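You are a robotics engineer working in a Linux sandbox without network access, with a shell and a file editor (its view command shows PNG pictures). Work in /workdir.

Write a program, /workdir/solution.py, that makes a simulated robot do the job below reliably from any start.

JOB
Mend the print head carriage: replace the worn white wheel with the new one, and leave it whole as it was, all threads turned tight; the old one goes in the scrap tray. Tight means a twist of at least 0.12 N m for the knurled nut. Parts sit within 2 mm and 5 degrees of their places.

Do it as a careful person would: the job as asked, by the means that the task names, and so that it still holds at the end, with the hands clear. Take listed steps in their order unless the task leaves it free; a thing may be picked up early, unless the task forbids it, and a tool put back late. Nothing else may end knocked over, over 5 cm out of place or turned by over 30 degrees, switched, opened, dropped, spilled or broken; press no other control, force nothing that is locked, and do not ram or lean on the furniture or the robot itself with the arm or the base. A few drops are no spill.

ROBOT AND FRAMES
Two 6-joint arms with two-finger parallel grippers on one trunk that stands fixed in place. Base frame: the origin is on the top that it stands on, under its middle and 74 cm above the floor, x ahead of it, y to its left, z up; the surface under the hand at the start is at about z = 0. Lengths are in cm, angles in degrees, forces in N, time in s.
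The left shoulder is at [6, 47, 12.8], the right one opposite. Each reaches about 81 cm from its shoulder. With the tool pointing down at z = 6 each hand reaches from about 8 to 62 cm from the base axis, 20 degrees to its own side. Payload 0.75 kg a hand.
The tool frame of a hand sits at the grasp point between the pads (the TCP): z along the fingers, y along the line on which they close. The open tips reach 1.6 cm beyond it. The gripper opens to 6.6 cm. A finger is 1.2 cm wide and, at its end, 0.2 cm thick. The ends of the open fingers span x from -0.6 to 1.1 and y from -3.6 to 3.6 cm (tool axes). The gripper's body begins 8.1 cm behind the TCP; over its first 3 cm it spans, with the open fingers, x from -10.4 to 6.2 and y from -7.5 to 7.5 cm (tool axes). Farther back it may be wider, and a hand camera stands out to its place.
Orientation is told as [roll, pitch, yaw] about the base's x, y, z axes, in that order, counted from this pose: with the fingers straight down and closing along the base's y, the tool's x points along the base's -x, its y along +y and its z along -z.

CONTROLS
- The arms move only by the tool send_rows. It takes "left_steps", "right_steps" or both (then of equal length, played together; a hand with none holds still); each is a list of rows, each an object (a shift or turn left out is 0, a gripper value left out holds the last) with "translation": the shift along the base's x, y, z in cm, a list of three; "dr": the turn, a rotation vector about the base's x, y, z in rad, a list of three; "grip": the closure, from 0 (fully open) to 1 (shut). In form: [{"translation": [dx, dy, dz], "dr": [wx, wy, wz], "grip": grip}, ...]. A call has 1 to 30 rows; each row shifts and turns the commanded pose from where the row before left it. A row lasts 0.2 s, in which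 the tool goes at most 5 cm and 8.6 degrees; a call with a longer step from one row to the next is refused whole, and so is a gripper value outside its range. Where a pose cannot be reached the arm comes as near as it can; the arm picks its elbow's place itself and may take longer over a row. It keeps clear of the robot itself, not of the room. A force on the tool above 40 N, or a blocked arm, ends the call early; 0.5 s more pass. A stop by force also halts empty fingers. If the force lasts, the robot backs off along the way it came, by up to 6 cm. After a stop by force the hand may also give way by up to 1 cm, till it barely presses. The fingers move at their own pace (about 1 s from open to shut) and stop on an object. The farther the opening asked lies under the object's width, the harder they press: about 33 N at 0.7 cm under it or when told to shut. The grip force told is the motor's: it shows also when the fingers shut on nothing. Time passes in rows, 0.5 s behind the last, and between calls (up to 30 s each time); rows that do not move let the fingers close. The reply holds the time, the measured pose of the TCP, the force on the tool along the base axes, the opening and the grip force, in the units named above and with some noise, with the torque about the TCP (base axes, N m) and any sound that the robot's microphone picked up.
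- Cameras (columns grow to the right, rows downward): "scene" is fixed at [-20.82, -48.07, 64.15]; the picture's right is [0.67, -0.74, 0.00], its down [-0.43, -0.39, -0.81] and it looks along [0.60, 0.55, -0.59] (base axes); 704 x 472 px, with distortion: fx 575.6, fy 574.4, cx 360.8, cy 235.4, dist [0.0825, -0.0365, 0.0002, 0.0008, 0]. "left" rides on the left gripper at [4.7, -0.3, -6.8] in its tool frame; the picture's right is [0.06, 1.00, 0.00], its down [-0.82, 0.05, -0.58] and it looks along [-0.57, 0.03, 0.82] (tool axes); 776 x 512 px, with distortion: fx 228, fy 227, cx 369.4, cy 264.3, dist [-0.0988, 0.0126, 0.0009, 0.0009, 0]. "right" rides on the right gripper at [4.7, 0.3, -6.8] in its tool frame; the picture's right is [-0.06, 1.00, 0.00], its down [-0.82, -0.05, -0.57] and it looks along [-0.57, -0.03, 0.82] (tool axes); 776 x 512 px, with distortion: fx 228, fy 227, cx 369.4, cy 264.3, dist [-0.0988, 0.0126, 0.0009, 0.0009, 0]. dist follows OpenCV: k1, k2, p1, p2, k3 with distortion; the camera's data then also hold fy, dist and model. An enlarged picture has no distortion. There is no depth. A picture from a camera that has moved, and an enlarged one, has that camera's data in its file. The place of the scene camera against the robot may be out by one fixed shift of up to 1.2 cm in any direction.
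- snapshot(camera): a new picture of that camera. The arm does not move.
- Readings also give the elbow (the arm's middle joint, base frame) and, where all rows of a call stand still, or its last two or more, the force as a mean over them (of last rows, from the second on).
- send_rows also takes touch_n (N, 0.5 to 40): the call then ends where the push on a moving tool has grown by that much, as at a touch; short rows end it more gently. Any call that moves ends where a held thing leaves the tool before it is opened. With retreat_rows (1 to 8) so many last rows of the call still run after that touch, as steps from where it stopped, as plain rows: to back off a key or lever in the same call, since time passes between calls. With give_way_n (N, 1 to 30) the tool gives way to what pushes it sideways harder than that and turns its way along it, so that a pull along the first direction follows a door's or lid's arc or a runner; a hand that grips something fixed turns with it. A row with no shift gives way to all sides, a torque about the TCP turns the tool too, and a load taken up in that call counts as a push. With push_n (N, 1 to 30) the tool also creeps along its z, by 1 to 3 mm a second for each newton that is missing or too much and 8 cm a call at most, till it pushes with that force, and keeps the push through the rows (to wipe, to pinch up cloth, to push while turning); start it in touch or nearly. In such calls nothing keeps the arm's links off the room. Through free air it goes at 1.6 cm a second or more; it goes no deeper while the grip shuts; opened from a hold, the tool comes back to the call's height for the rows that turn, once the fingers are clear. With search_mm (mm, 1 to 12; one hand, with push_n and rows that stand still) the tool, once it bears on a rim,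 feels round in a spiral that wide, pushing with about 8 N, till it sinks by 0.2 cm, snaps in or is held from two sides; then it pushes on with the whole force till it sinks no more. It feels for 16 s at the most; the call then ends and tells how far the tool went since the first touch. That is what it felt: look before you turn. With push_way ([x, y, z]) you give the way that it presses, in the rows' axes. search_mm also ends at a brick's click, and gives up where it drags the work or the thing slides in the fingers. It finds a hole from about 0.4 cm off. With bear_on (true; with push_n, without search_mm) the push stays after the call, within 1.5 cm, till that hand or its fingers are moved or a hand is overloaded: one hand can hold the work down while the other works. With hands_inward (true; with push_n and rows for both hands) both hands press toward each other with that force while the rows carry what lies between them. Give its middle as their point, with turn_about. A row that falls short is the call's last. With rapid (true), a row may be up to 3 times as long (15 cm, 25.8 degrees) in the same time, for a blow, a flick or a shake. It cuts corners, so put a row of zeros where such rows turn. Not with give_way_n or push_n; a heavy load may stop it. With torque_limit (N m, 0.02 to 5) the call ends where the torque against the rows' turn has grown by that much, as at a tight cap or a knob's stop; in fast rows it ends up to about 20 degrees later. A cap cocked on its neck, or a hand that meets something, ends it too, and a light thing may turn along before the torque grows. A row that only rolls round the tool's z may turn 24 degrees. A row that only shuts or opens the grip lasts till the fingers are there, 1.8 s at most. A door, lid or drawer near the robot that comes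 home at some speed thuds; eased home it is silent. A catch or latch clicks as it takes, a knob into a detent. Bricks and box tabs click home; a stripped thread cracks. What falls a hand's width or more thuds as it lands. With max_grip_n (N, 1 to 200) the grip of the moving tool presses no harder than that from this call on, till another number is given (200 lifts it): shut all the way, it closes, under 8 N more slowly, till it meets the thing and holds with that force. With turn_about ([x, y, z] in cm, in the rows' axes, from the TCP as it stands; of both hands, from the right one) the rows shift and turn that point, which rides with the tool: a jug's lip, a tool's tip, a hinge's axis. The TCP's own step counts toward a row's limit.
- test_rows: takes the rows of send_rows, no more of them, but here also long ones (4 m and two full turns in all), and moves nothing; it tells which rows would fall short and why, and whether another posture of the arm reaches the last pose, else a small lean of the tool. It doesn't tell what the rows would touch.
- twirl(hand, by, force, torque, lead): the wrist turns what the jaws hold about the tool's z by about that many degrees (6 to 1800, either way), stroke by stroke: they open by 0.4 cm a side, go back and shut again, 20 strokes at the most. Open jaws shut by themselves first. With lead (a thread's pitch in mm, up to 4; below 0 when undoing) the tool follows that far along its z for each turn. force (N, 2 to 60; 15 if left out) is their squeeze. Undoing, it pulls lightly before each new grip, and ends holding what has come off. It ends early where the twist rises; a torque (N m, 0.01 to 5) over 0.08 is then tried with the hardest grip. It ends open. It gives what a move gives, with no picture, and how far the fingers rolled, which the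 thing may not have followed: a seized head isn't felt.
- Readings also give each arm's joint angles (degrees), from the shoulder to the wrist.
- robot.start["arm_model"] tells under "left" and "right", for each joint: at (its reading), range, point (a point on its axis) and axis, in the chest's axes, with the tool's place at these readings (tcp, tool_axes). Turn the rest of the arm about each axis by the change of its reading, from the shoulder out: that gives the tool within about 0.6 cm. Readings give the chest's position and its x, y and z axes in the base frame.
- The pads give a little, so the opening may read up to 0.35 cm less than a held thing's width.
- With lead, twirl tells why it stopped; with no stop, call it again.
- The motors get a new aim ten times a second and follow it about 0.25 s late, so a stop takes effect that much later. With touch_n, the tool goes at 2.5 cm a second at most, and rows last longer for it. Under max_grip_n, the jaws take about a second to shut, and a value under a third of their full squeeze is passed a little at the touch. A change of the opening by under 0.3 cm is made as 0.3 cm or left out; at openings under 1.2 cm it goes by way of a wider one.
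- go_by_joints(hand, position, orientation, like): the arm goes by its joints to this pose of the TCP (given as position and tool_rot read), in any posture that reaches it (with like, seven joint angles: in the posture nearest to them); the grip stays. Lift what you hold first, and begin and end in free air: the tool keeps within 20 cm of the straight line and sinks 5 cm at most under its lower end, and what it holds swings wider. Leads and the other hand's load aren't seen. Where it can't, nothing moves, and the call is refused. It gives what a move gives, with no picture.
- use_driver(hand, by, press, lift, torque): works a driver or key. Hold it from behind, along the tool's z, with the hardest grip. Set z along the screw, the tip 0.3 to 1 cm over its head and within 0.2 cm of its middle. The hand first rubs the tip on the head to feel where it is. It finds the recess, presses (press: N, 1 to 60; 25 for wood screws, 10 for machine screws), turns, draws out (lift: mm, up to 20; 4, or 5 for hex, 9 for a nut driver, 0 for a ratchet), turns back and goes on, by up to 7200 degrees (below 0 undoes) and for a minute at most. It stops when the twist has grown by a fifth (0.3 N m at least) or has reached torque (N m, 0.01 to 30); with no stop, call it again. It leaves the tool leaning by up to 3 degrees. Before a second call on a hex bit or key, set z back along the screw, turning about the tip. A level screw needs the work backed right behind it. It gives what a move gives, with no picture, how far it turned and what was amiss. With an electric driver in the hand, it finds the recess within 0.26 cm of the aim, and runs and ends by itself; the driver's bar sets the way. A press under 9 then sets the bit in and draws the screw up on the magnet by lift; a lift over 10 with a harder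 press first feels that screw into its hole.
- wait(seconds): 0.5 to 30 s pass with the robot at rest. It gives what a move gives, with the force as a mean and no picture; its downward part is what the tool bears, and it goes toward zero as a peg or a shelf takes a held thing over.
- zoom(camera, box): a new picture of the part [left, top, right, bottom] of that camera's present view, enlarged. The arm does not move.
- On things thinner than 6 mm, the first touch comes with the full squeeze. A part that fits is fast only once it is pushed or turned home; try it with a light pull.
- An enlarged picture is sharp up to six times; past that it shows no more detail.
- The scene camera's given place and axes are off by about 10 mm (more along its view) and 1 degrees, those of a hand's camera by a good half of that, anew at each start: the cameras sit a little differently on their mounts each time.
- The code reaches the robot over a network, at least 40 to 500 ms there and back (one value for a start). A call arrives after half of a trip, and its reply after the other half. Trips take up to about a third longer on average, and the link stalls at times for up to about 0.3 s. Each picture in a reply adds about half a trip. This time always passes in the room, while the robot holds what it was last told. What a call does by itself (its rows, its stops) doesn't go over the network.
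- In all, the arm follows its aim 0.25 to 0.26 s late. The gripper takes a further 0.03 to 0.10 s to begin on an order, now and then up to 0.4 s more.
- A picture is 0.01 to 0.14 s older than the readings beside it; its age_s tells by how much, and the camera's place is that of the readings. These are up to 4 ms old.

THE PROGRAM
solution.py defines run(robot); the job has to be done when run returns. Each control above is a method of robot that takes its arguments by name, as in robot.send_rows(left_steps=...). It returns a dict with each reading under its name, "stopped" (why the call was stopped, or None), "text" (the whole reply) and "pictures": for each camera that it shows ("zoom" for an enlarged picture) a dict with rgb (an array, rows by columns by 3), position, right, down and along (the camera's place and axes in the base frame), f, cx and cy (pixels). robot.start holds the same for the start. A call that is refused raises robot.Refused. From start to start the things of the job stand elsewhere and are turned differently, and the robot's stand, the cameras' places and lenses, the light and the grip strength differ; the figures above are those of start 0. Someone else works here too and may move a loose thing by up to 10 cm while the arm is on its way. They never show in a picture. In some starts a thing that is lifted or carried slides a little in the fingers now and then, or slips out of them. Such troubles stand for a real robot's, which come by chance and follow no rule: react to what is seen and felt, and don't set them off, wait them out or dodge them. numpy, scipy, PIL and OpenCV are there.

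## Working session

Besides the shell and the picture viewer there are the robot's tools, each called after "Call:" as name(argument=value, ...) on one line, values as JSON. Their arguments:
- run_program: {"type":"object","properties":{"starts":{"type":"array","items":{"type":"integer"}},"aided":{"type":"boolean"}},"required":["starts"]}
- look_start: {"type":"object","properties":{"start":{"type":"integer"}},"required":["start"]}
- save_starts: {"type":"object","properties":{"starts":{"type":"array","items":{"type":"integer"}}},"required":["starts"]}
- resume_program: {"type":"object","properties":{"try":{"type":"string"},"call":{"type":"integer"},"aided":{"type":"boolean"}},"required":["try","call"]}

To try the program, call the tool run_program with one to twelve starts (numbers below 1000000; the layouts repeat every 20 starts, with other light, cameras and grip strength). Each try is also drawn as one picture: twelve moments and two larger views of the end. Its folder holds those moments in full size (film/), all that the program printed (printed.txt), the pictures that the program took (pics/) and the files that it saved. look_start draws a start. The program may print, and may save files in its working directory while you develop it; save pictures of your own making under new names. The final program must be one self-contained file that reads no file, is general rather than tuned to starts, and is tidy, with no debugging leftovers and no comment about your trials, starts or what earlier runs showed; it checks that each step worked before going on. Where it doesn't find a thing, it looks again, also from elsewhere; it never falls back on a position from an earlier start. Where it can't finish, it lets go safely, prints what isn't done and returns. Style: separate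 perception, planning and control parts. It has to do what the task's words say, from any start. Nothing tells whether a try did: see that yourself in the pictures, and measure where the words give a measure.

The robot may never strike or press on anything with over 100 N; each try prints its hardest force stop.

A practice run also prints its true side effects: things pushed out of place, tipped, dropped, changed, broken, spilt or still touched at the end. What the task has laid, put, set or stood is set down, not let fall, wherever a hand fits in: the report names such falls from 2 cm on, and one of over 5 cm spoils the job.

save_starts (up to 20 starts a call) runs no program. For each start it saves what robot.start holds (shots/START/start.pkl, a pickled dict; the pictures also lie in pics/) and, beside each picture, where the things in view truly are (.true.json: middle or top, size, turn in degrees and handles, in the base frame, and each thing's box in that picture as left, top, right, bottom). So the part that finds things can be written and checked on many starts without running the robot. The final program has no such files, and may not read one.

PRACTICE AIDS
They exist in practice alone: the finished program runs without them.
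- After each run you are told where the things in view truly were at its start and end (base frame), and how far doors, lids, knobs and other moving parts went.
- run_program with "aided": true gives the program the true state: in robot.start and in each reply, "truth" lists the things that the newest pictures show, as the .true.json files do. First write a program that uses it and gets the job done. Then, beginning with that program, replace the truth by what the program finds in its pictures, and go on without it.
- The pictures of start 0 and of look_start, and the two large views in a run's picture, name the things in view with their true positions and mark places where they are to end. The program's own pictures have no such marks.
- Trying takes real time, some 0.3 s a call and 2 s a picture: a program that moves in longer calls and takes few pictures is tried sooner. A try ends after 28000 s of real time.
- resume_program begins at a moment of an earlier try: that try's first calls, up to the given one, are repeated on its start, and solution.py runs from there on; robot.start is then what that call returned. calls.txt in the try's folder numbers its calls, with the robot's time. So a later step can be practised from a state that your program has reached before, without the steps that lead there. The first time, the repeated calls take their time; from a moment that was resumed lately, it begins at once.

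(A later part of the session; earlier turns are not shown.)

View /workdir/view/all_scene0.png

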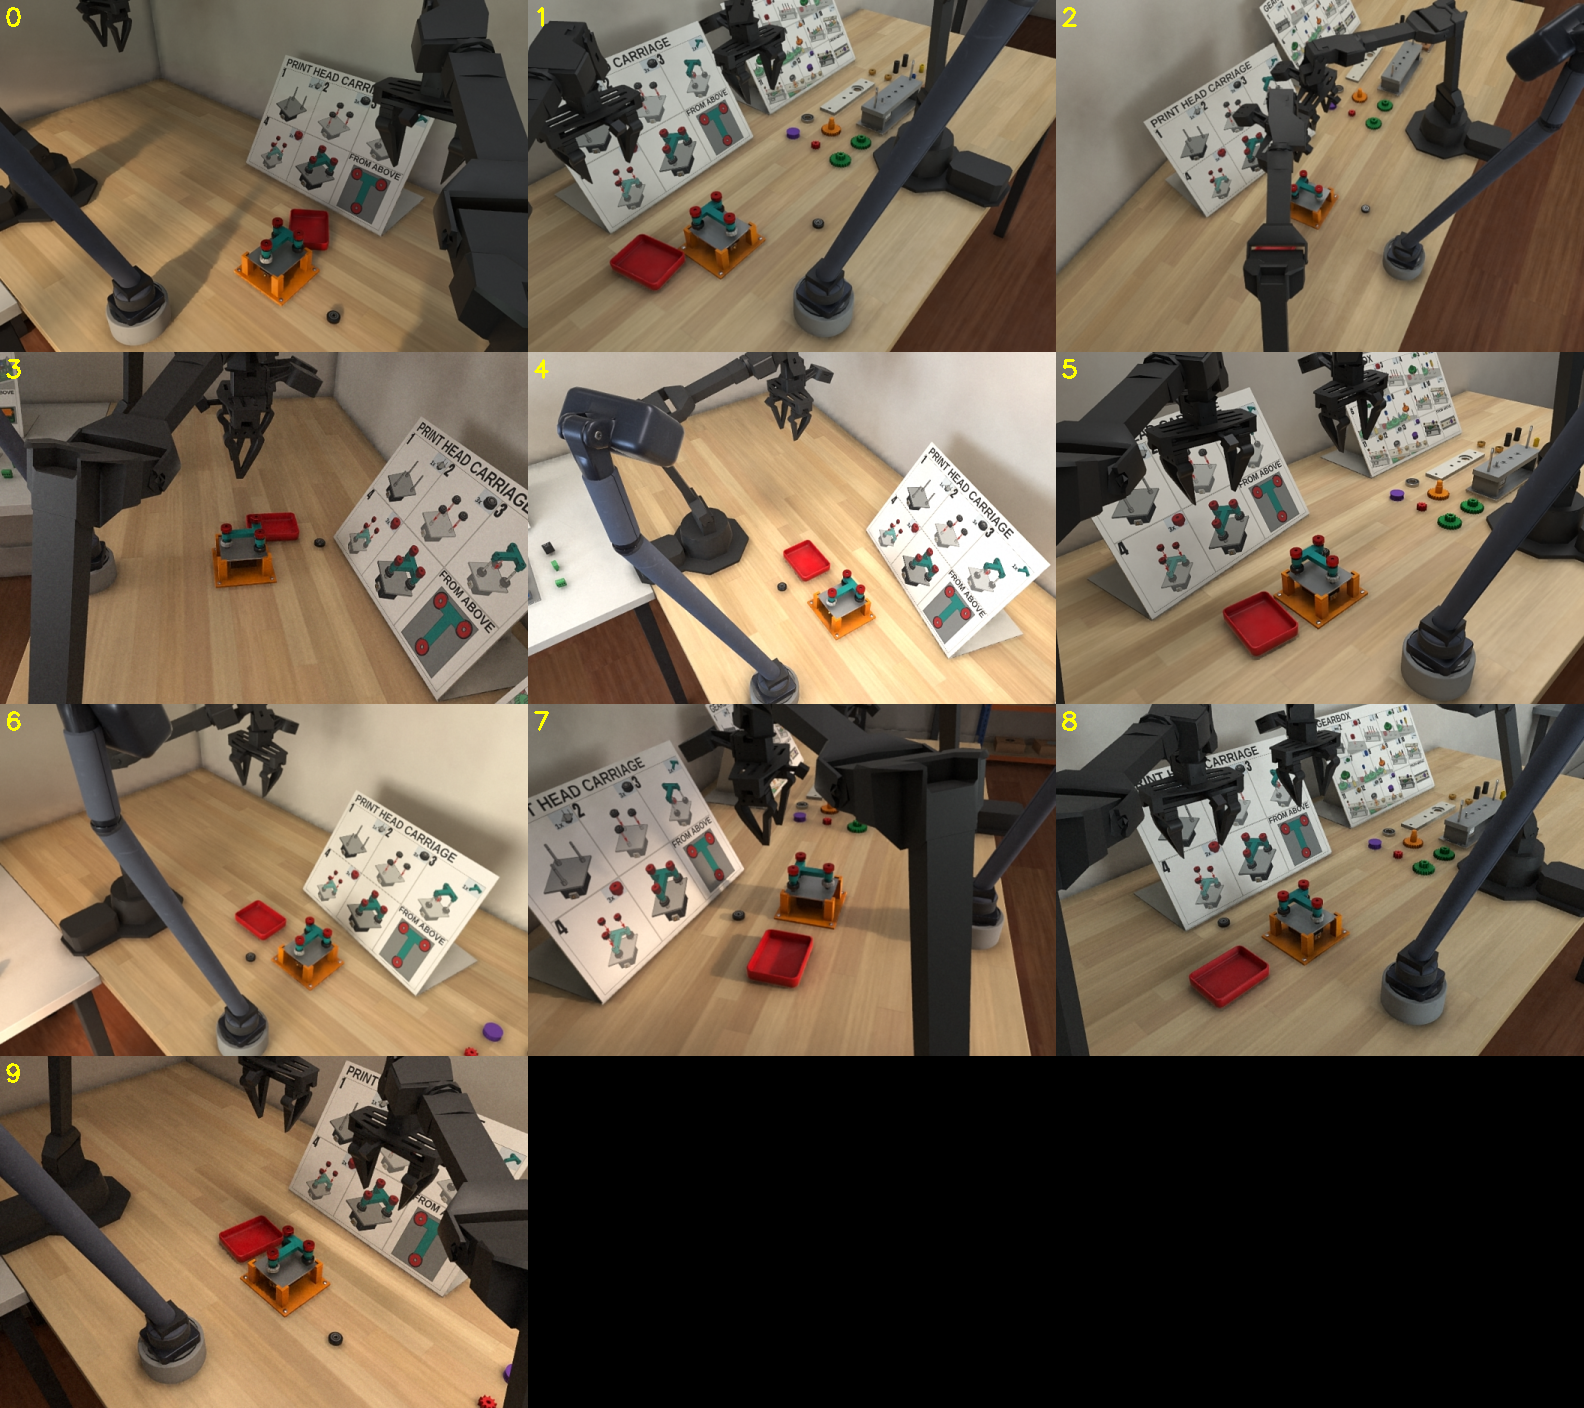

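View /workdir/view/all_scene1.png

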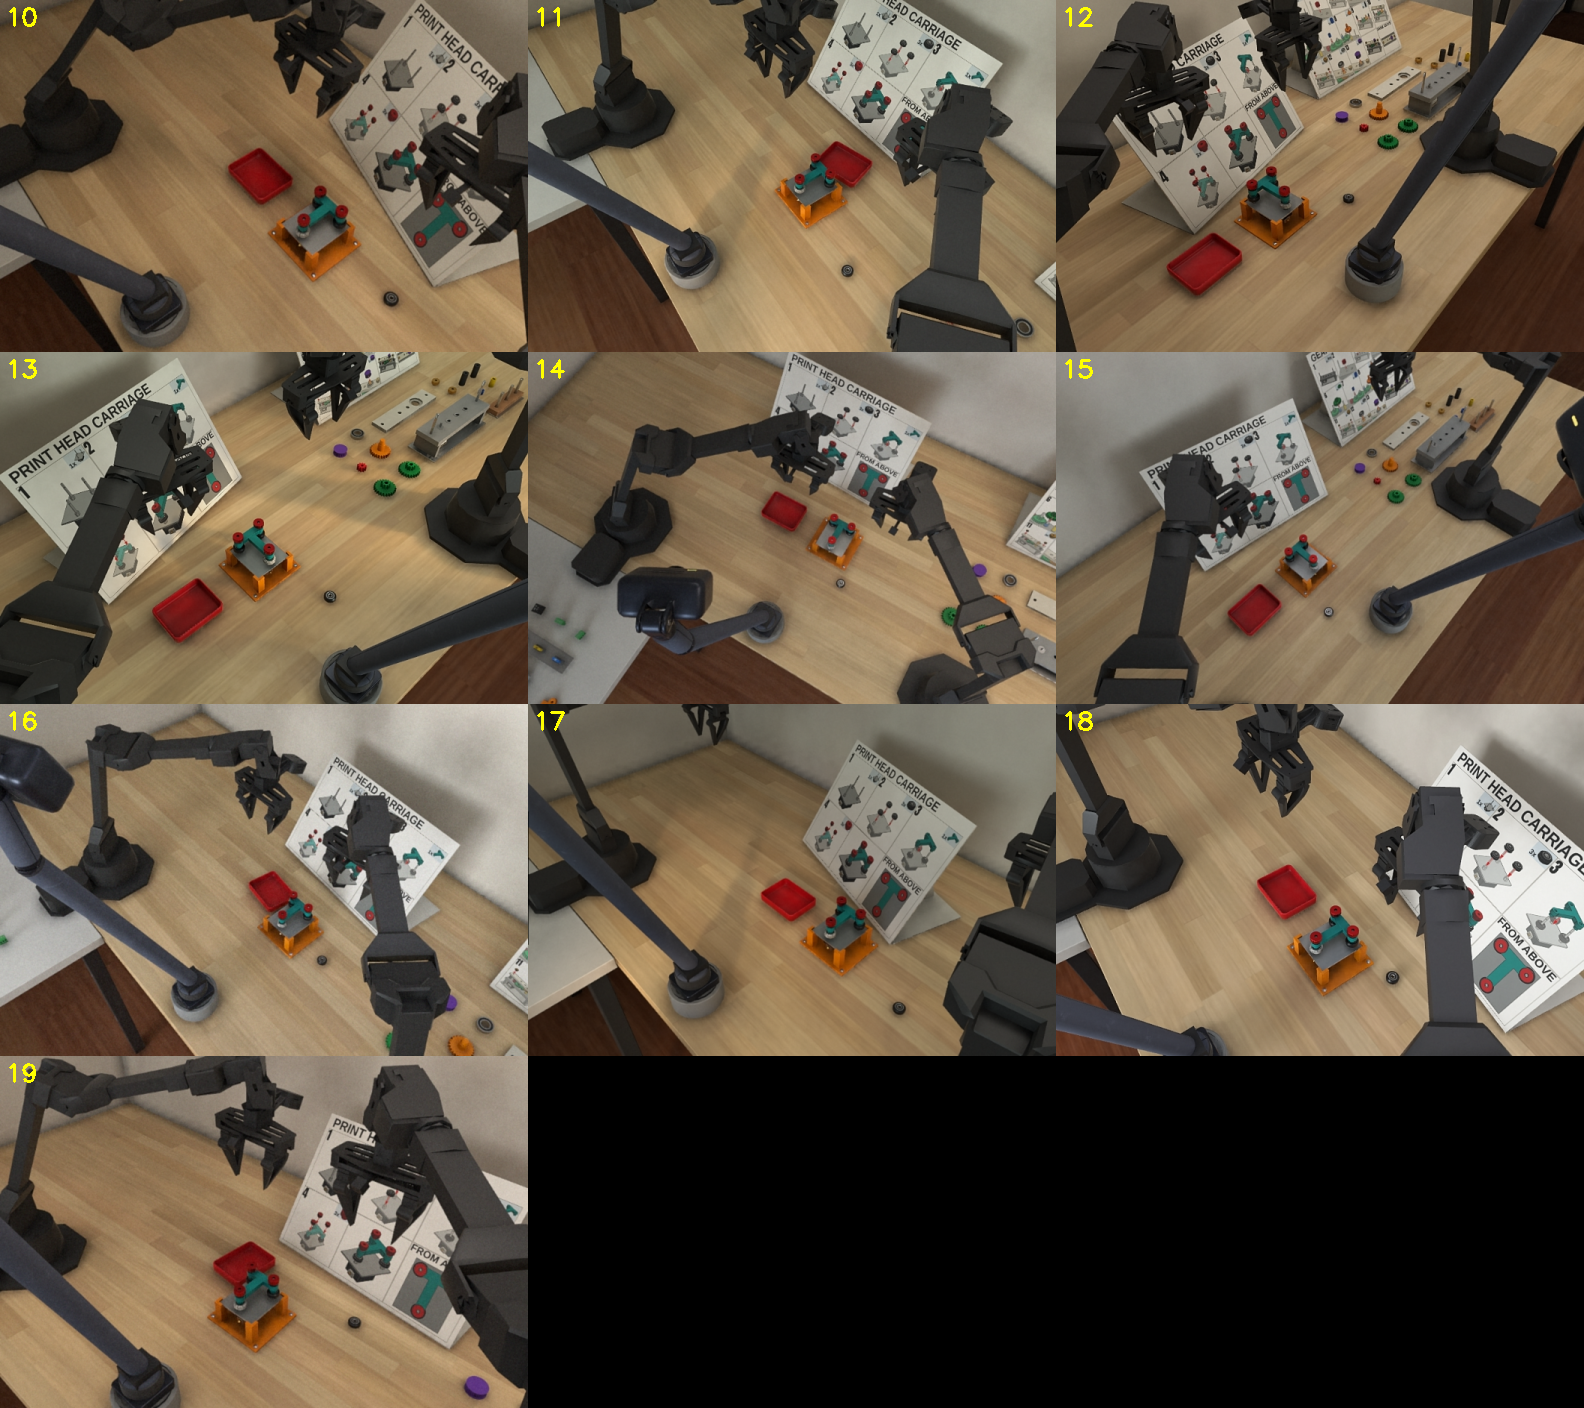

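View /workdir/view/all_right0.png

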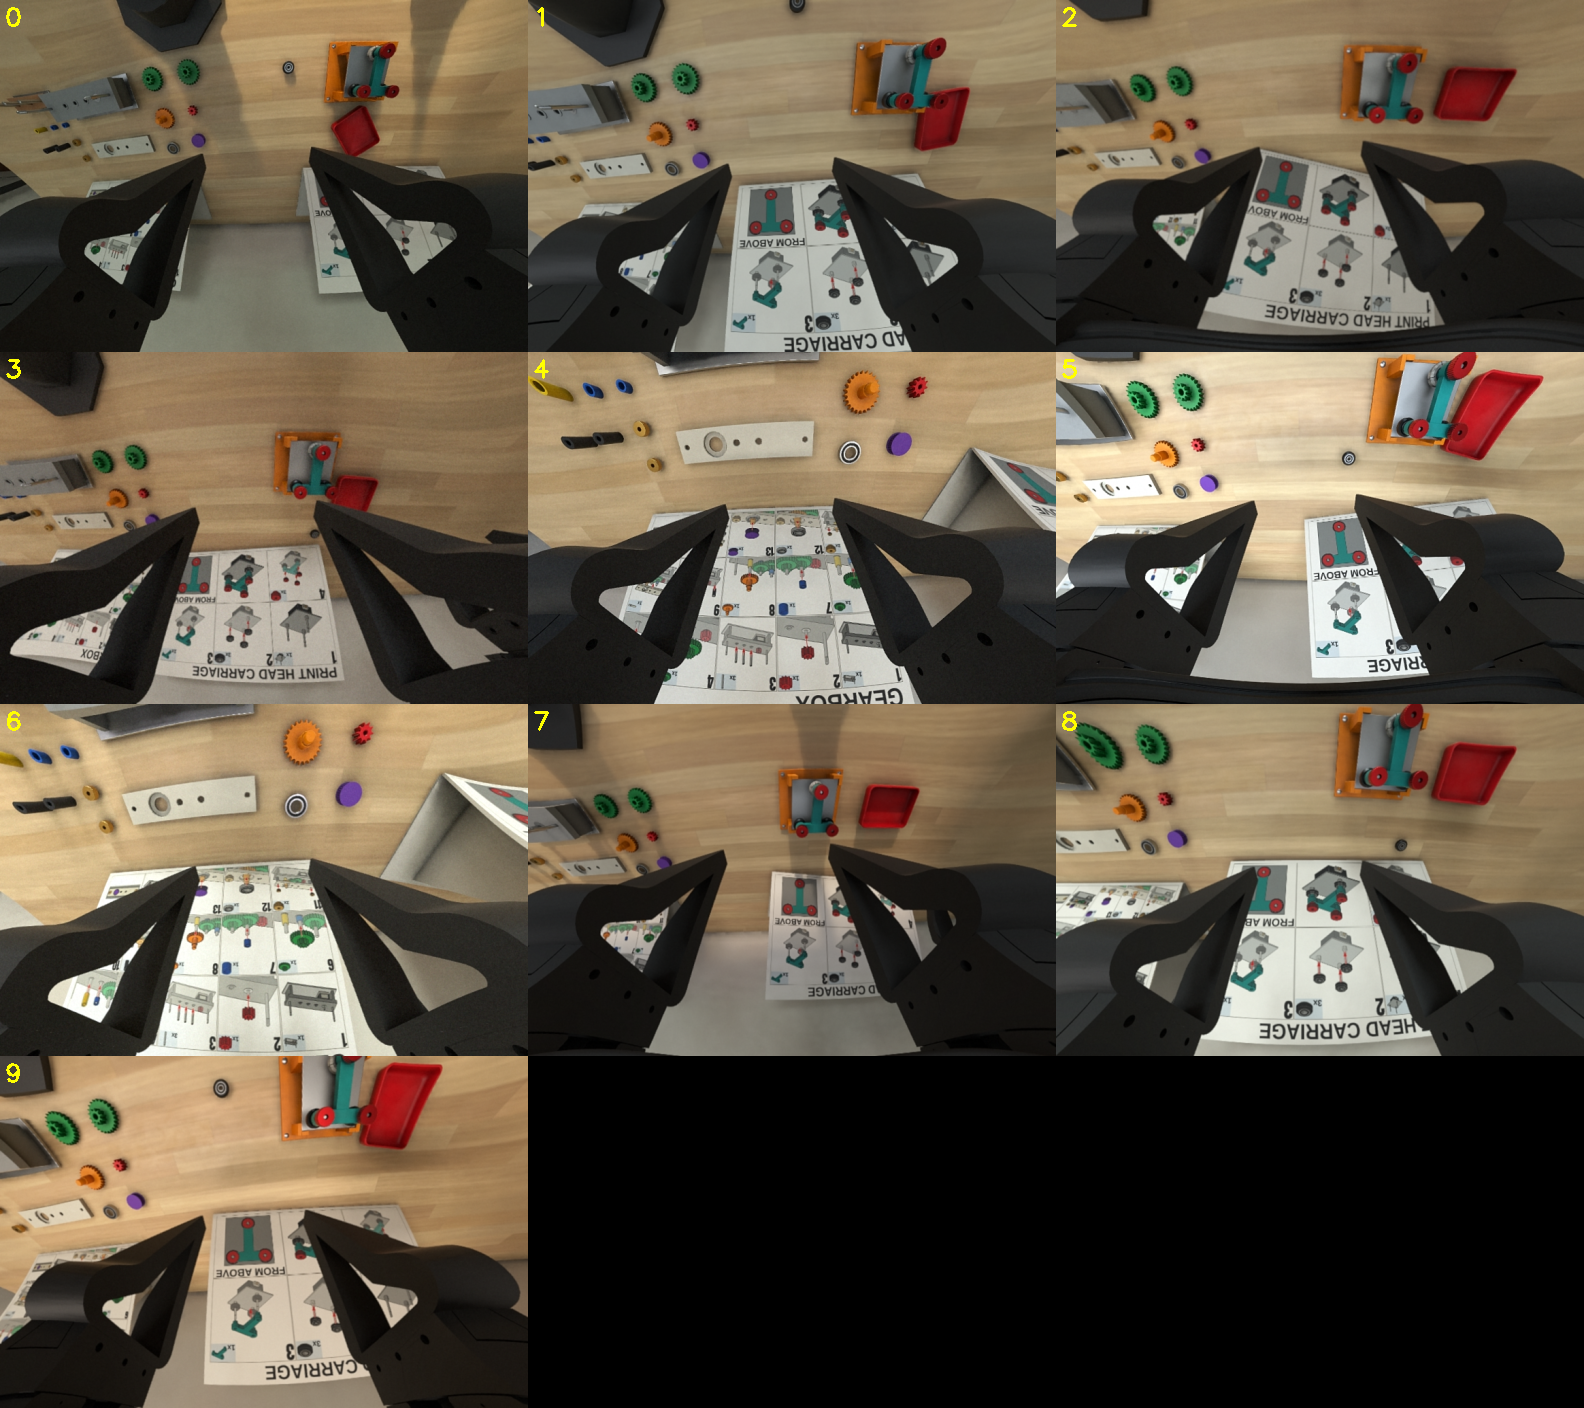

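```bash
cd /workdir; cat > solution.py <<'E'
import numpy as np, pickle
from PIL import Image
def run(robot):
    def sv(r,name,cam='zoom'):
        p=r['pictures'][cam]
        Image.fromarray(p['rgb']).save(name+'.png')
        print(name,{k:(v.shape if k=='rgb' else v) for k,v in p.items()})
    r=robot.zoom(camera='scene',box=[290,240,420,380]); sv(r,'a'); print(r['text']); print(r.keys())
    r=robot.zoom(camera='scene',box=[0,60,330,330]); sv(r,'b')
    r=robot.zoom(camera='right',box=[470,40,640,200]); sv(r,'c')
    r=robot.send_rows(left_steps=[{'translation':[-1,3,0]}]*6,right_steps=[{'translation':[-0.5,1.5,-1]}]*6)
    print(r['text']); print(r.keys(), r['pictures'].keys() if 'pictures' in r else None)
    r=robot.snapshot(camera='right'); sv(r,'d','right'); print(r['text'])
    r=robot.snapshot(camera='scene'); sv(r,'e','scene')
    r=robot.zoom(camera='scene',box=[0,60,330,330]); sv(r,'f')
    print(r.get('truth'))
E
```

```text
(no output)
```

Call:
run_program(starts=[5], aided=true)

```text
start 5: the program ran to its end; ended at 4 s after 7 calls; force stops 0; side effects: none; picture: runs/002_start5/film.png
truly, at the start (base frame, cm): wheel middle [32.5, -9.0, 0.5], turned -155.0 degrees; wheel middle [27.0, 2.6, 6.0], turned -90.0 degrees; wheel middle [27.0, -2.6, 6.0], turned -90.0 degrees; wheel brace middle [24.0, 0.0, 7.4], turned -90.0 degrees; knurled nut middle [21.0, 0.0, 9.1], turned -90.0 degrees; knurled nut middle [27.0, 2.6, 9.1], turned -90.0 degrees; knurled nut middle [27.0, -2.6, 9.1], turned -90.0 degrees; worn white wheel middle [21.0, 0.0, 6.0], turned -90.0 degrees; scrap top [25.4, 12.3, 0.4], turned 172.0 degrees; scrap tray middle [25.4, 12.3, 1.1], turned 172.0 degrees; carriage leaflet middle [52.0,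 4.7, 13.3], turned -81.0 degrees; spare print head middle [24.0, 0.0, 5.3], turned -90.0 degrees; motor pinion middle [29.0, -37.0, 0.7], turned -90.0 degrees; belt pulley middle [36.5, -37.5, 0.7], turned -90.0 degrees; double gear middle [21.0, -36.0, 1.2], turned -90.0 degrees; output gear middle [30.0, -45.0, 2.0], turned -90.0 degrees
truly, at the end (base frame, cm): wheel middle [32.5, -9.0, 0.5], turned -155.0 degrees; wheel middle [27.0, 2.6, 6.0], turned -90.0 degrees; wheel middle [27.0, -2.6, 6.0], turned -90.0 degrees; wheel brace middle [24.0, 0.0, 7.4], turned -90.0 degrees; knurled nut middle [21.0, 0.0, 9.1], turned -90.0 degrees; knurled nut middle [27.0, 2.6, 9.1], turned -90.0 degrees; knurled nut middle [27.0, -2.6, 9.1], turned -90.0 degrees; worn white wheel middle [21.0, 0.0, 6.0], turned -90.0 degrees; scrap top [25.4, 12.3, 0.4], turned 172.0 degrees; spare print head middle [24.0, 0.0, 5.3], turned -90.0 degrees; scrap tray middle [25.4, 12.3, 1.1], turned 172.0 degrees; carriage leaflet middle [52.0, 4.7, 13.3], turned -81.0 degrees; double gear middle [21.0, -36.0, 1.2], turned -90.0 degrees; motor pinion middle [29.0, -37.0, 0.7], turned -90.0 degrees; belt pulley middle [36.5, -37.5, 0.7], turned -90.0 degrees; output gear middle [30.0, -45.0, 2.0], turned -90.0 degrees
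': array([ 0.6016, -0.5896, -0.5389]), 'f': 632.8, 'cx': 360.8, 'cy': 235.4, 'fy': 631.5, 'dist': array([ 0.0825, -0.0365,  0.0002,  0.0008,  0.    ]), 'model': 'radial', 'age_s': 0.048, 'rgb': (472, 704, 3)}
f {'position': array([-22.41,  43.98,  56.85]), 'right': array([-0.6999, -0.7142,  0.    ]), 'down': array([-0.3849,  0.3772, -0.8424]), 'along': array([ 0.6016, -0.5896, -0.5389]), 'f': 1112.8, 'cx': 626.1, 'cy': 307.2, 'age_s': 0.025, 'rgb': (474, 704, 3)}
[{'name': 'wheel', 'centre': [32.5, -9.0, 0.5], 'size': [2.4, 2.4, 1.0], 'yaw': -155.0, 'tilt': 0, 'foot_top_z': [0.0, 1.0]}, {'name': 'wheel', 'centre': [27.0, 2.6, 6.0], 'size': [2.4, 2.4, 1.0], 'yaw': -90.0, 'tilt': 0, 'foot_top_z': [5.5, 6.5]}, {'name': 'wheel', 'centre': [27.0, -2.6, 6.0], 'size': [2.4, 2.4, 1.0], 'yaw': -90.0, 'tilt': 0, 'foot_top_z': [5.5, 6.5]}, {'name': 'wheel brace', 'centre': [24.0, 0.0, 7.4], 'size': [7.0, 7.7, 1.8], 'yaw': -90.0, 'tilt': 0, 'foot_top_z': [6.5, 8.3]}, {'name': 'knurled nut', 'centre': [21.0, 0.0, 9.1], 'size': [2.1, 2.1, 1.4], 'yaw': -90.0, 'tilt': 0, 'foot_top_z': [8.4, 9.8]}, {'name': 'knurled nut', 'centre': [27.0, 2.6, 9.1], 'size': [2.1, 2.1, 1.4], 'yaw': -90.0, 'tilt': 0, 'foot_top_z': [8.4, 9.8]}, {'name': 'knurled nut', 'centre': [27.0, -2.6, 9.1], 'size': [2.1, 2.1, 1.4], 'yaw': -90.0, 'tilt': 0, 'foot_top_z': [8.4, 9.8]}, {'name': 'worn white wheel', 'centre': [21.0, 0.0, 6.0], 'size': [2.4, 2.4, 1.0], 'yaw': -90.0, 'tilt': 0, 'foot_top_z': [5.5, 6.5]}, {'name': 'scrap', 'top': [25.4, 12.3, 0.4], 'size': [10.4, 7.9], 'yaw': 172.0}, {'name': 'spare print head', 'centre': [24.0, 0.0, 5.3], 'size': [8.0, 8.8, 8.4], 'yaw': -90.0, 'tilt': 0, 'foot_top_z': [1.1, 9.5]}, {'name': 'scrap tray', 'centre': [25.4, 12.3, 1.1], 'size': [11.0, 8.5, 2.2], 'yaw': 172.0, 'tilt':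 0, 'foot_top_z': [0.0, 2.2]}, {'name': 'carriage leaflet', 'centre': [52.0, 4.7, 13.3], 'size': [42.0, 19.3, 26.5], 'yaw': -81.0, 'tilt': 0, 'foot_top_z': [0.0, 26.5]}, {'name': 'double gear', 'centre': [21.0, -36.0, 1.2], 'size': [5.1, 5.1, 2.3], 'yaw': -90.0, 'tilt': 0, 'foot_top_z': [0.0, 2.3]}, {'name': 'motor pinion', 'centre': [29.0, -37.0, 0.7], 'size': [2.4, 2.3, 1.4], 'yaw': -90.0, 'tilt': 0, 'foot_top_z': [0.0, 1.4]}, {'name': 'belt pulley', 'centre': [36.5, -37.5, 0.7], 'size': [3.4, 3.4, 1.4], 'yaw': -90.0, 'tilt': 0, 'foot_top_z': [0.0, 1.4]}, {'name': 'output gear', 'centre': [30.0, -45.0, 2.0], 'size': [5.1, 5.1, 4.0], 'yaw': -90.0, 'tilt': 0, 'foot_top_z': [0.0, 4.1]}]
```

```bash
cd /workdir; ls -R runs | head -50; cat runs/002_start5/printed.txt | cut -c1-600 | head -90; cat runs/002_start5/calls.txt
```

```text
runs:
002_start5

runs/002_start5:
a.png
b.png
c.png
calls.txt
d.png
e.png
f.png
film
film.png
pics
printed.txt
solution.py

runs/002_start5/film:
00_0s.png
01_0s.png
02_0s.png
03_4s.png
04_4s.png
05_4s.png
06_4s.png
07_4s.png
08_4s.png
09_4s.png
10_4s.png
11_4s.png

runs/002_start5/pics:
000_left.json
000_left.png
000_right.json
000_right.png
000_scene.json
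000_scene.png
001_zoom.json
001_zoom.png
002_zoom.json
002_zoom.png
003_zoom.json
003_zoom.png
005_right.json
005_right.png
006_scene.json
006_scene.png
007_zoom.json
007_zoom.png
a {'position': array([-22.41,  43.98,  56.85]), 'right': array([-0.6999, -0.7142,  0.    ]), 'down': array([-0.3849,  0.3772, -0.8424]), 'along': array([ 0.6016, -0.5896, -0.5389]), 'f': 2145.7, 'cx': 371.5, 'cy': -15.8, 'age_s': 0.045, 'rgb': (474, 704, 3)}
3.39 times; it has an f, cx and cy of its own
dict_keys(['stopped', 'text', '3.39 times; it has an f, cx and cy of its own', 'truth', 'pictures'])
b {'position': array([-22.41,  43.98,  56.85]), 'right': array([-0.6999, -0.7142,  0.    ]), 'down': array([-0.3849,  0.3772, -0.8424]), 'along': array([ 0.6016, -0.5896, -0.5389]), 'f': 1112.8, 'cx': 626.1, 'cy': 307.2, 'age_s': 0.032, 'rgb': (474, 704, 3)}
c {'position': array([ 26.6 , -15.82,  30.43]), 'right': array([ 0.0543,  0.9984, -0.0182]), 'down': array([ 0.825 , -0.0345,  0.5642]), 'along': array([ 0.5626, -0.0457, -0.8255]), 'f': 548.0, 'cx': -137.9, 'cy': 672.7, 'age_s': 0.035, 'rgb': (513, 776, 3)}
time: 3.1
left_position: [26.84, 30.26, 24.11]
left_tool_rot: [0.4, 0.5, -0.3]
left_ft_force: [3.8, -4.3, 3.0]
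left_moment: [-0.07, -0.09, 0.13]
left_grip_width: 6.61
left_grasp_force: 0.1
left_joint angles: [38.8, -16.9, 0.0, 105.4, 0.0, 92.2, 38.4]
left_elbow: [3.6, 48.9, 43.2]
right_position: [28.29, -7.58, 17.54]
right_tool_rot: [-1.4, 0.8, 0.5]
right_ft_force: [-6.0, -9.8, -4.3]
right_moment: [-0.06, 0.01, 0.09]
right_grip_width: 6.61
right_grasp_force: 0.1
right_joint angles: [60.5, 20.1, 0.0, 72.7, 0.1, 88.9, 59.9]
right_elbow: [13.79, -33.19, 38.91]
left joints allow a turn about the tool's z of: [210.0, -130.0]
right joints allow a turn about the tool's z of: [110.0, -230.0]
chest position: [-0.0, 0.01, 12.79]
chest axes: [[1.0, 0.0, 0.0], [0.0, 1.0, 0.0], [0.0, 0.0, 1.0]]
dict_keys(['stopped', 'text', 'time', 'left_position', 'left_tool_rot', 'left_ft_force', 'left_moment', 'left_grip_width', 'left_grasp_force', 'left_joint angles', 'left_elbow', 'right_position', 'right_tool_rot', 'right_ft_force', 'right_moment', 'right_grip_width', 'right_grasp_force', 'right_joint angles', 'right_elbow', "left joints allow a turn about the tool's z of", "right joints allow a turn about the tool's z of", 'chest position', 'chest axes', 'truth', 'pictures']) dict_keys([])
d {'position': array([23.62, -7.1 , 24.42]), 'right': array([ 0.0522,  0.9983, -0.0253]), 'down': array([ 0.8243, -0.0287,  0.5653]), 'along': array([ 0.5637, -0.0504, -0.8244]), 'f': 228.0, 'cx': 369.4, 'cy': 264.3, 'fy': 227.0, 'dist': array([-0.0988,  0.0126,  0.0009,  0.0009,  0.    ]), 'model': 'radial', 'age_s': 0.042, 'rgb': (512, 776, 3)}
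taken
e {'position': array([-22.41,  43.98,  56.85]), 'right': array([-0.6999, -0.7142,  0.    ]), 'down': array([-0.3849,  0.3772, -0.8424]), 'along': array([ 0.6016, -0.5896, -0.5389]), 'f': 632.8, 'cx': 360.8, 'cy': 235.4, 'fy': 631.5, 'dist': array([ 0.0825, -0.0365,  0.0002,  0.0008,  0.    ]), 'model': 'radial', 'age_s': 0.048, 'rgb': (472, 704, 3)}
f {'position': array([-22.41,  43.98,  56.85]), 'right': array([-0.6999, -0.7142,  0.    ]), 'down': array([-0.3849,  0.3772, -0.8424]), 'along': array([ 0.6016, -0.5896, -0.5389]), 'f': 1112.8, 'cx': 626.1, 'cy': 307.2, 'age_s': 0.025, 'rgb': (474, 704, 3)}
[{'name': 'wheel', 'centre': [32.5, -9.0, 0.5], 'size': [2.4, 2.4, 1.0], 'yaw': -155.0, 'tilt': 0, 'foot_top_z': [0.0, 1.0]}, {'name': 'wheel', 'centre': [27.0, 2.6, 6.0], 'size': [2.4, 2.4, 1.0], 'yaw': -90.0, 'tilt': 0, 'foot_top_z': [5.5, 6.5]}, {'name': 'wheel', 'centre': [27.0, -2.6, 6.0], 'size': [2.4, 2.4, 1.0], 'yaw': -90.0, 'tilt': 0, 'foot_top_z': [5.5, 6.5]}, {'name': 'wheel brace', 'centre': [24.0, 0.0, 7.4], 'size': [7.0, 7.7, 1.8], 'yaw': -90.0, 'tilt': 0, 'foot_top_z': [6.5, 8.3]}, {'name': 'knurled nut', 'centre': [21.0, 0.0, 9.1], 'size': [2.1, 2.1, 1.4], 'yaw': -90.0, 'tilt':
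1 0.1 s zoom
2 0.5 s zoom
3 0.9 s zoom
4 3.1 s send_rows
5 3.3 s snapshot
6 3.8 s snapshot
7 4.2 s zoom
```

View /workdir/runs/002_start5/a.png

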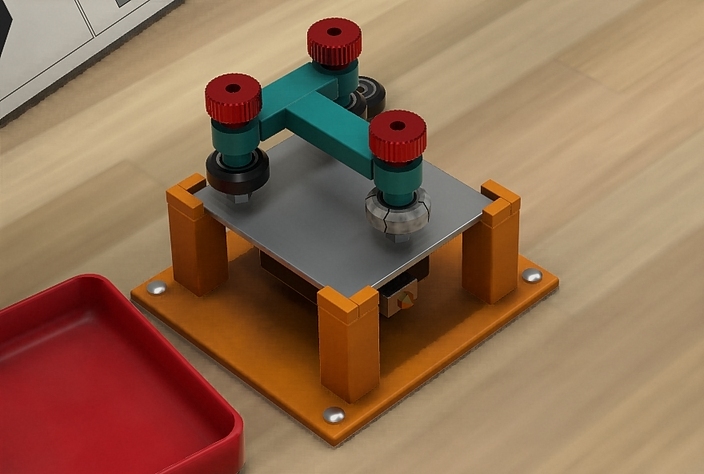

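View /workdir/runs/002_start5/f.png

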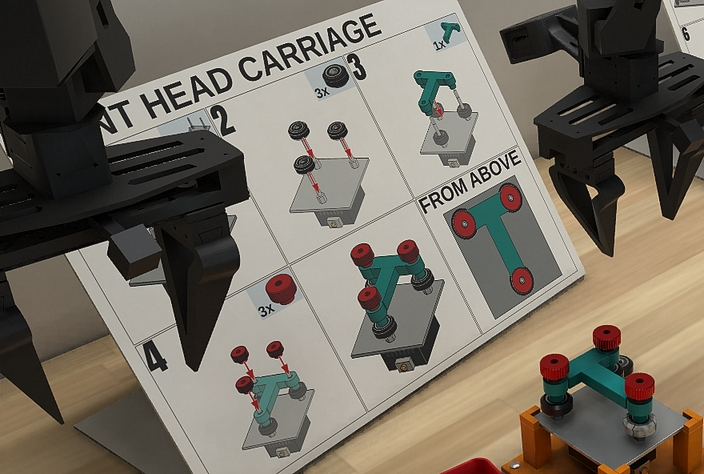

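View /workdir/runs/002_start5/d.png

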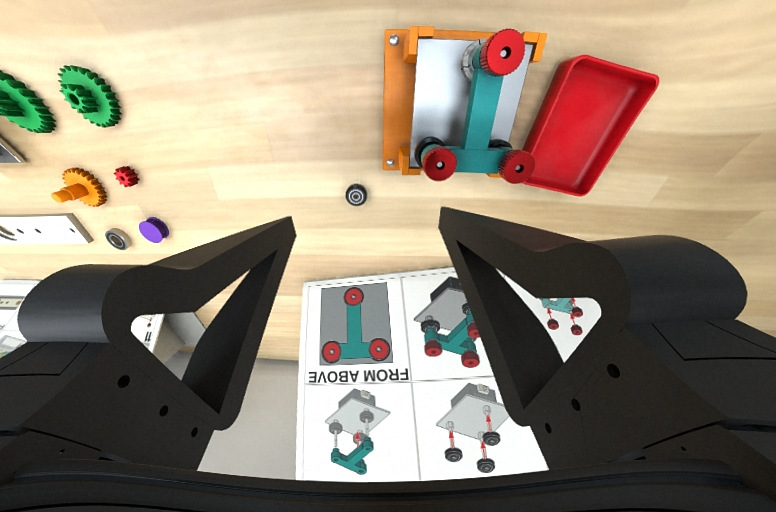

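```bash
cd /workdir; cat > solution.py <<'E'
import numpy as np, pickle, json
from scipy.spatial.transform import Rotation as Rot
R0=np.diag([-1.,1,-1])
def pose(r,h):
    return np.array(r[h+'_position']), Rot.from_euler('xyz',r[h+'_tool_rot'],degrees=True).as_matrix()@R0
def run(robot):
    st={'r':robot.start}
    cmd={h:list(pose(robot.start,h)) for h in('left','right')}
    def go(h,p,e,**k):
        R=Rot.from_euler('xyz',e,degrees=True).as_matrix()@R0
        d=np.array(p)-cmd[h][0]; w=Rot.from_matrix(R@cmd[h][1].T).as_rotvec()
        n=int(max(1,np.ceil(np.linalg.norm(d)/2.5),np.ceil(np.degrees(np.linalg.norm(w))/8)))
        r=robot.send_rows(**{h+'_steps':[{'translation':list(d/n),'dr':list(w/n)}]*n},**k)
        cmd[h]=[np.array(p,float),R]; st['r']=r
        print(h,np.round(p,2),e,'->',r[h+'_position'],r[h+'_tool_rot'],r[h+'_ft_force'],r[h+'_joint angles'],r['stopped'],r['time'])
    def proj(p,X):
        d=np.array(X)-p['position']; z=d@p['along']; x,y=d@p['right']/z,d@p['down']/z
        r2=x*x+y*y; k=1+p['dist'][0]*r2+p['dist'][1]*r2*r2
        return p['cx']+p['f']*x*k,p['cy']+p['f']*y*k
    def shot(h,X,half):
        p=robot.snapshot(camera=h)['pictures'][h]
        u,v=proj(p,X); H,W=p['rgb'].shape[:2]
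        u=np.clip(u,half*1.5,W-half*1.5); v=np.clip(v,half,H-half)
        robot.zoom(camera=h,box=[int(u-half*1.5),int(v-half),int(u+half*1.5),int(v+half)])
    go('left',[30,35,25],[0,0,0])
    go('right',[30,-25,25],[0,0,0])
    shot('scene',[24,0,5],60); shot('scene',[21,0,8],39); 
    for p,e in [([24,-1,18],[0,0,0]),([24,-1,13],[0,0,0]),([24,-1,13],[0,0,60]),([24,-1,13],[0,0,-90]),([24,-1,13],[0,0,-170]),([24,-1,13],[0,0,0])]:
        go('right',p,e); shot('right',[24,0,5],120)
    go('right',[21,-9,15],[0,0,0])
    go('right',[23,-9,14],[0,0,90]);shot('right',[24,0,5],90)
    go('right',[23,-9,8],[0,-25,90]);shot('right',[24,0,5],90)
    shot('right',[21,0,7.5],45)
    go('right',[23,-9,15],[0,0,90])
    go('right',[21,-9,15],[0,0,0])
    go('right',[21,0,13],[0,0,0])
    p=np.array([21,0,13.])
    for ax in range(3):
        for s in [1]*6+[-1]*12+[1]*6:
            p[ax]+=0.15*s
            go('right',p,[0,0,0])
    print(st['r']['text'])
E
```

```text
(no output)
```

Call:
run_program(starts=[5])

```text
start 5: the program ran to its end; ended at 98 s after 108 calls; force stops 0; side effects: none; picture: runs/003_start5/film.png
truly, at the start (base frame, cm): wheel middle [32.5, -9.0, 0.5], turned -155.0 degrees; wheel middle [27.0, 2.6, 6.0], turned -90.0 degrees; wheel middle [27.0, -2.6, 6.0], turned -90.0 degrees; wheel brace middle [24.0, 0.0, 7.4], turned -90.0 degrees; knurled nut middle [21.0, 0.0, 9.1], turned -90.0 degrees; knurled nut middle [27.0, 2.6, 9.1], turned -90.0 degrees; knurled nut middle [27.0, -2.6, 9.1], turned -90.0 degrees; worn white wheel middle [21.0, 0.0, 6.0], turned -90.0 degrees; scrap top [25.4, 12.3, 0.4], turned 172.0 degrees; scrap tray middle [25.4, 12.3, 1.1], turned 172.0 degrees; carriage leaflet middle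 [52.0, 4.7, 13.3], turned -81.0 degrees; spare print head middle [24.0, 0.0, 5.3], turned -90.0 degrees; motor pinion middle [29.0, -37.0, 0.7], turned -90.0 degrees; belt pulley middle [36.5, -37.5, 0.7], turned -90.0 degrees; double gear middle [21.0, -36.0, 1.2], turned -90.0 degrees; output gear middle [30.0, -45.0, 2.0], turned -90.0 degrees
truly, at the end (base frame, cm): wheel middle [32.5, -9.0, 0.5], turned -155.0 degrees; wheel middle [27.0, 2.6, 6.0], turned -90.0 degrees; wheel middle [27.0, -2.6, 6.0], turned -90.0 degrees; wheel brace middle [24.0, 0.0, 7.4], turned -90.0 degrees; knurled nut middle [21.0, 0.0, 9.1], turned -90.0 degrees; knurled nut middle [27.0, 2.6, 9.1], turned -90.0 degrees; knurled nut middle [27.0, -2.6, 9.1], turned -90.0 degrees; worn white wheel middle [21.0, 0.0, 6.0], turned -90.0 degrees; scrap top [25.4, 12.3, 0.4], turned 172.0 degrees; spare print head middle [24.0, 0.0, 5.3], turned -90.0 degrees; scrap tray middle [25.4, 12.3, 1.1], turned 172.0 degrees; carriage leaflet middle [52.0, 4.7, 13.3], turned -81.0 degrees; double gear middle [21.0, -36.0, 1.2], turned -90.0 degrees; motor pinion middle [29.0, -37.0, 0.7], turned -90.0 degrees; belt pulley middle [36.5, -37.5, 0.7], turned -90.0 degrees
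] [71.9, 28.0, 0.0, 68.2, 0.8, 83.6, 8.0] None 87.8
right [21.   -0.   12.85] [0, 0, 0] -> [21.06, -0.09, 13.23] [0.8, -0.2, 63.7] [0.8, 0.7, 4.0] [71.9, 28.0, 0.0, 68.3, 0.8, 83.4, 8.0] None 88.7
right [21.  -0.  12.7] [0, 0, 0] -> [21.05, -0.1, 13.12] [0.8, -0.2, 63.7] [0.6, 2.3, 3.9] [71.9, 28.0, 0.0, 68.5, 0.8, 83.2, 8.0] None 89.5
right [21.   -0.   12.55] [0, 0, 0] -> [21.04, -0.14, 12.89] [0.8, -0.1, 63.7] [1.4, 2.2, 3.6] [71.9, 28.1, 0.0, 68.8, 0.8, 82.9, 8.0] None 90.3
right [21.  -0.  12.4] [0, 0, 0] -> [21.06, -0.1, 12.84] [0.8, -0.2, 63.7] [0.3, 2.2, 3.8] [71.9, 28.1, 0.0, 68.9, 0.8, 82.7, 8.0] None 91.2
right [21.   -0.   12.25] [0, 0, 0] -> [21.08, -0.06, 12.7] [0.8, -0.2, 63.7] [0.9, 1.0, 4.0] [71.9, 28.2, 0.0, 69.0, 0.8, 82.5, 8.0] None 92.0
right [21.  -0.  12.1] [0, 0, 0] -> [21.08, -0.02, 12.56] [0.8, -0.2, 63.7] [0.0, 0.8, 3.1] [71.9, 28.3, 0.0, 69.1, 0.8, 82.3, 8.0] None 92.8
right [21.   -0.   12.25] [0, 0, 0] -> [21.05, -0.11, 12.4] [0.8, 0.0, 63.7] [0.5, 2.6, 2.9] [71.9, 28.3, 0.0, 69.3, 0.8, 82.3, 8.0] None 93.7
right [21.  -0.  12.4] [0, 0, 0] -> [21.04, -0.15, 12.39] [0.8, 0.1, 63.7] [0.2, 0.5, 0.4] [71.9, 28.3, 0.0, 69.3, 0.8, 82.4, 8.0] None 94.5
right [21.   -0.   12.55] [0, 0, 0] -> [21.0, -0.23, 12.41] [0.7, 0.3, 63.7] [-1.3, -3.9, -0.6] [71.9, 28.4, 0.0, 69.3, 0.8, 82.6, 8.0] None 95.3
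right [21.  -0.  12.7] [0, 0, 0] -> [21.0, -0.29, 12.39] [0.7, 0.6, 63.7] [-2.3, -4.9, -0.8] [71.9, 28.4, 0.0, 69.3, 0.8, 82.9, 8.0] None 96.2
right [21.   -0.   12.85] [0, 0, 0] -> [20.96, -0.43, 12.39] [0.6, 0.9, 63.7] [-2.7, -7.8, -2.9] [71.9, 28.4, 0.0, 69.3, 0.8, 83.2, 8.0] None 97.0
right [21. -0. 13.] [0, 0, 0] -> [20.95, -0.47, 12.42] [0.6, 1.0, 63.7] [-2.6, -8.0, -4.1] [71.9, 28.4, 0.0, 69.3, 0.8, 83.4, 8.0] None 97.9
time: 97.9
left_position: [29.78, 34.9, 25.51]
left_tool_rot: [-0.5, 0.0, 0.3]
left_ft_force: [-0.1, -0.9, 1.0]
left_moment: [0.02, -0.01, 0.06]
left_grip_width: 6.61
left_grasp_force: 0.0
left_joint angles: [26.6, -17.4, 0.0, 103.0, 0.5, 94.2, 26.9]
left_elbow: [3.1, 48.5, 43.21]
right_position: [20.95, -0.47, 12.42]
right_tool_rot: [0.6, 1.0, 63.7]
right_ft_force: [-2.6, -8.0, -4.1]
right_moment: [0.13, -0.04, -0.01]
right_grip_width: 6.61
right_grasp_force: 0.1
right_joint angles: [71.9, 28.4, 0.0, 69.3, 0.8, 83.4, 8.0]
right_elbow: [12.11, -28.49, 36.4]
right joints allow a turn about the tool's z of: [160.0, -180.0]
chest position: [-0.0, 0.01, 12.79]
chest axes: [[1.0, 0.0, 0.0], [0.0, 1.0, 0.0], [0.0, 0.0, 1.0]]
```

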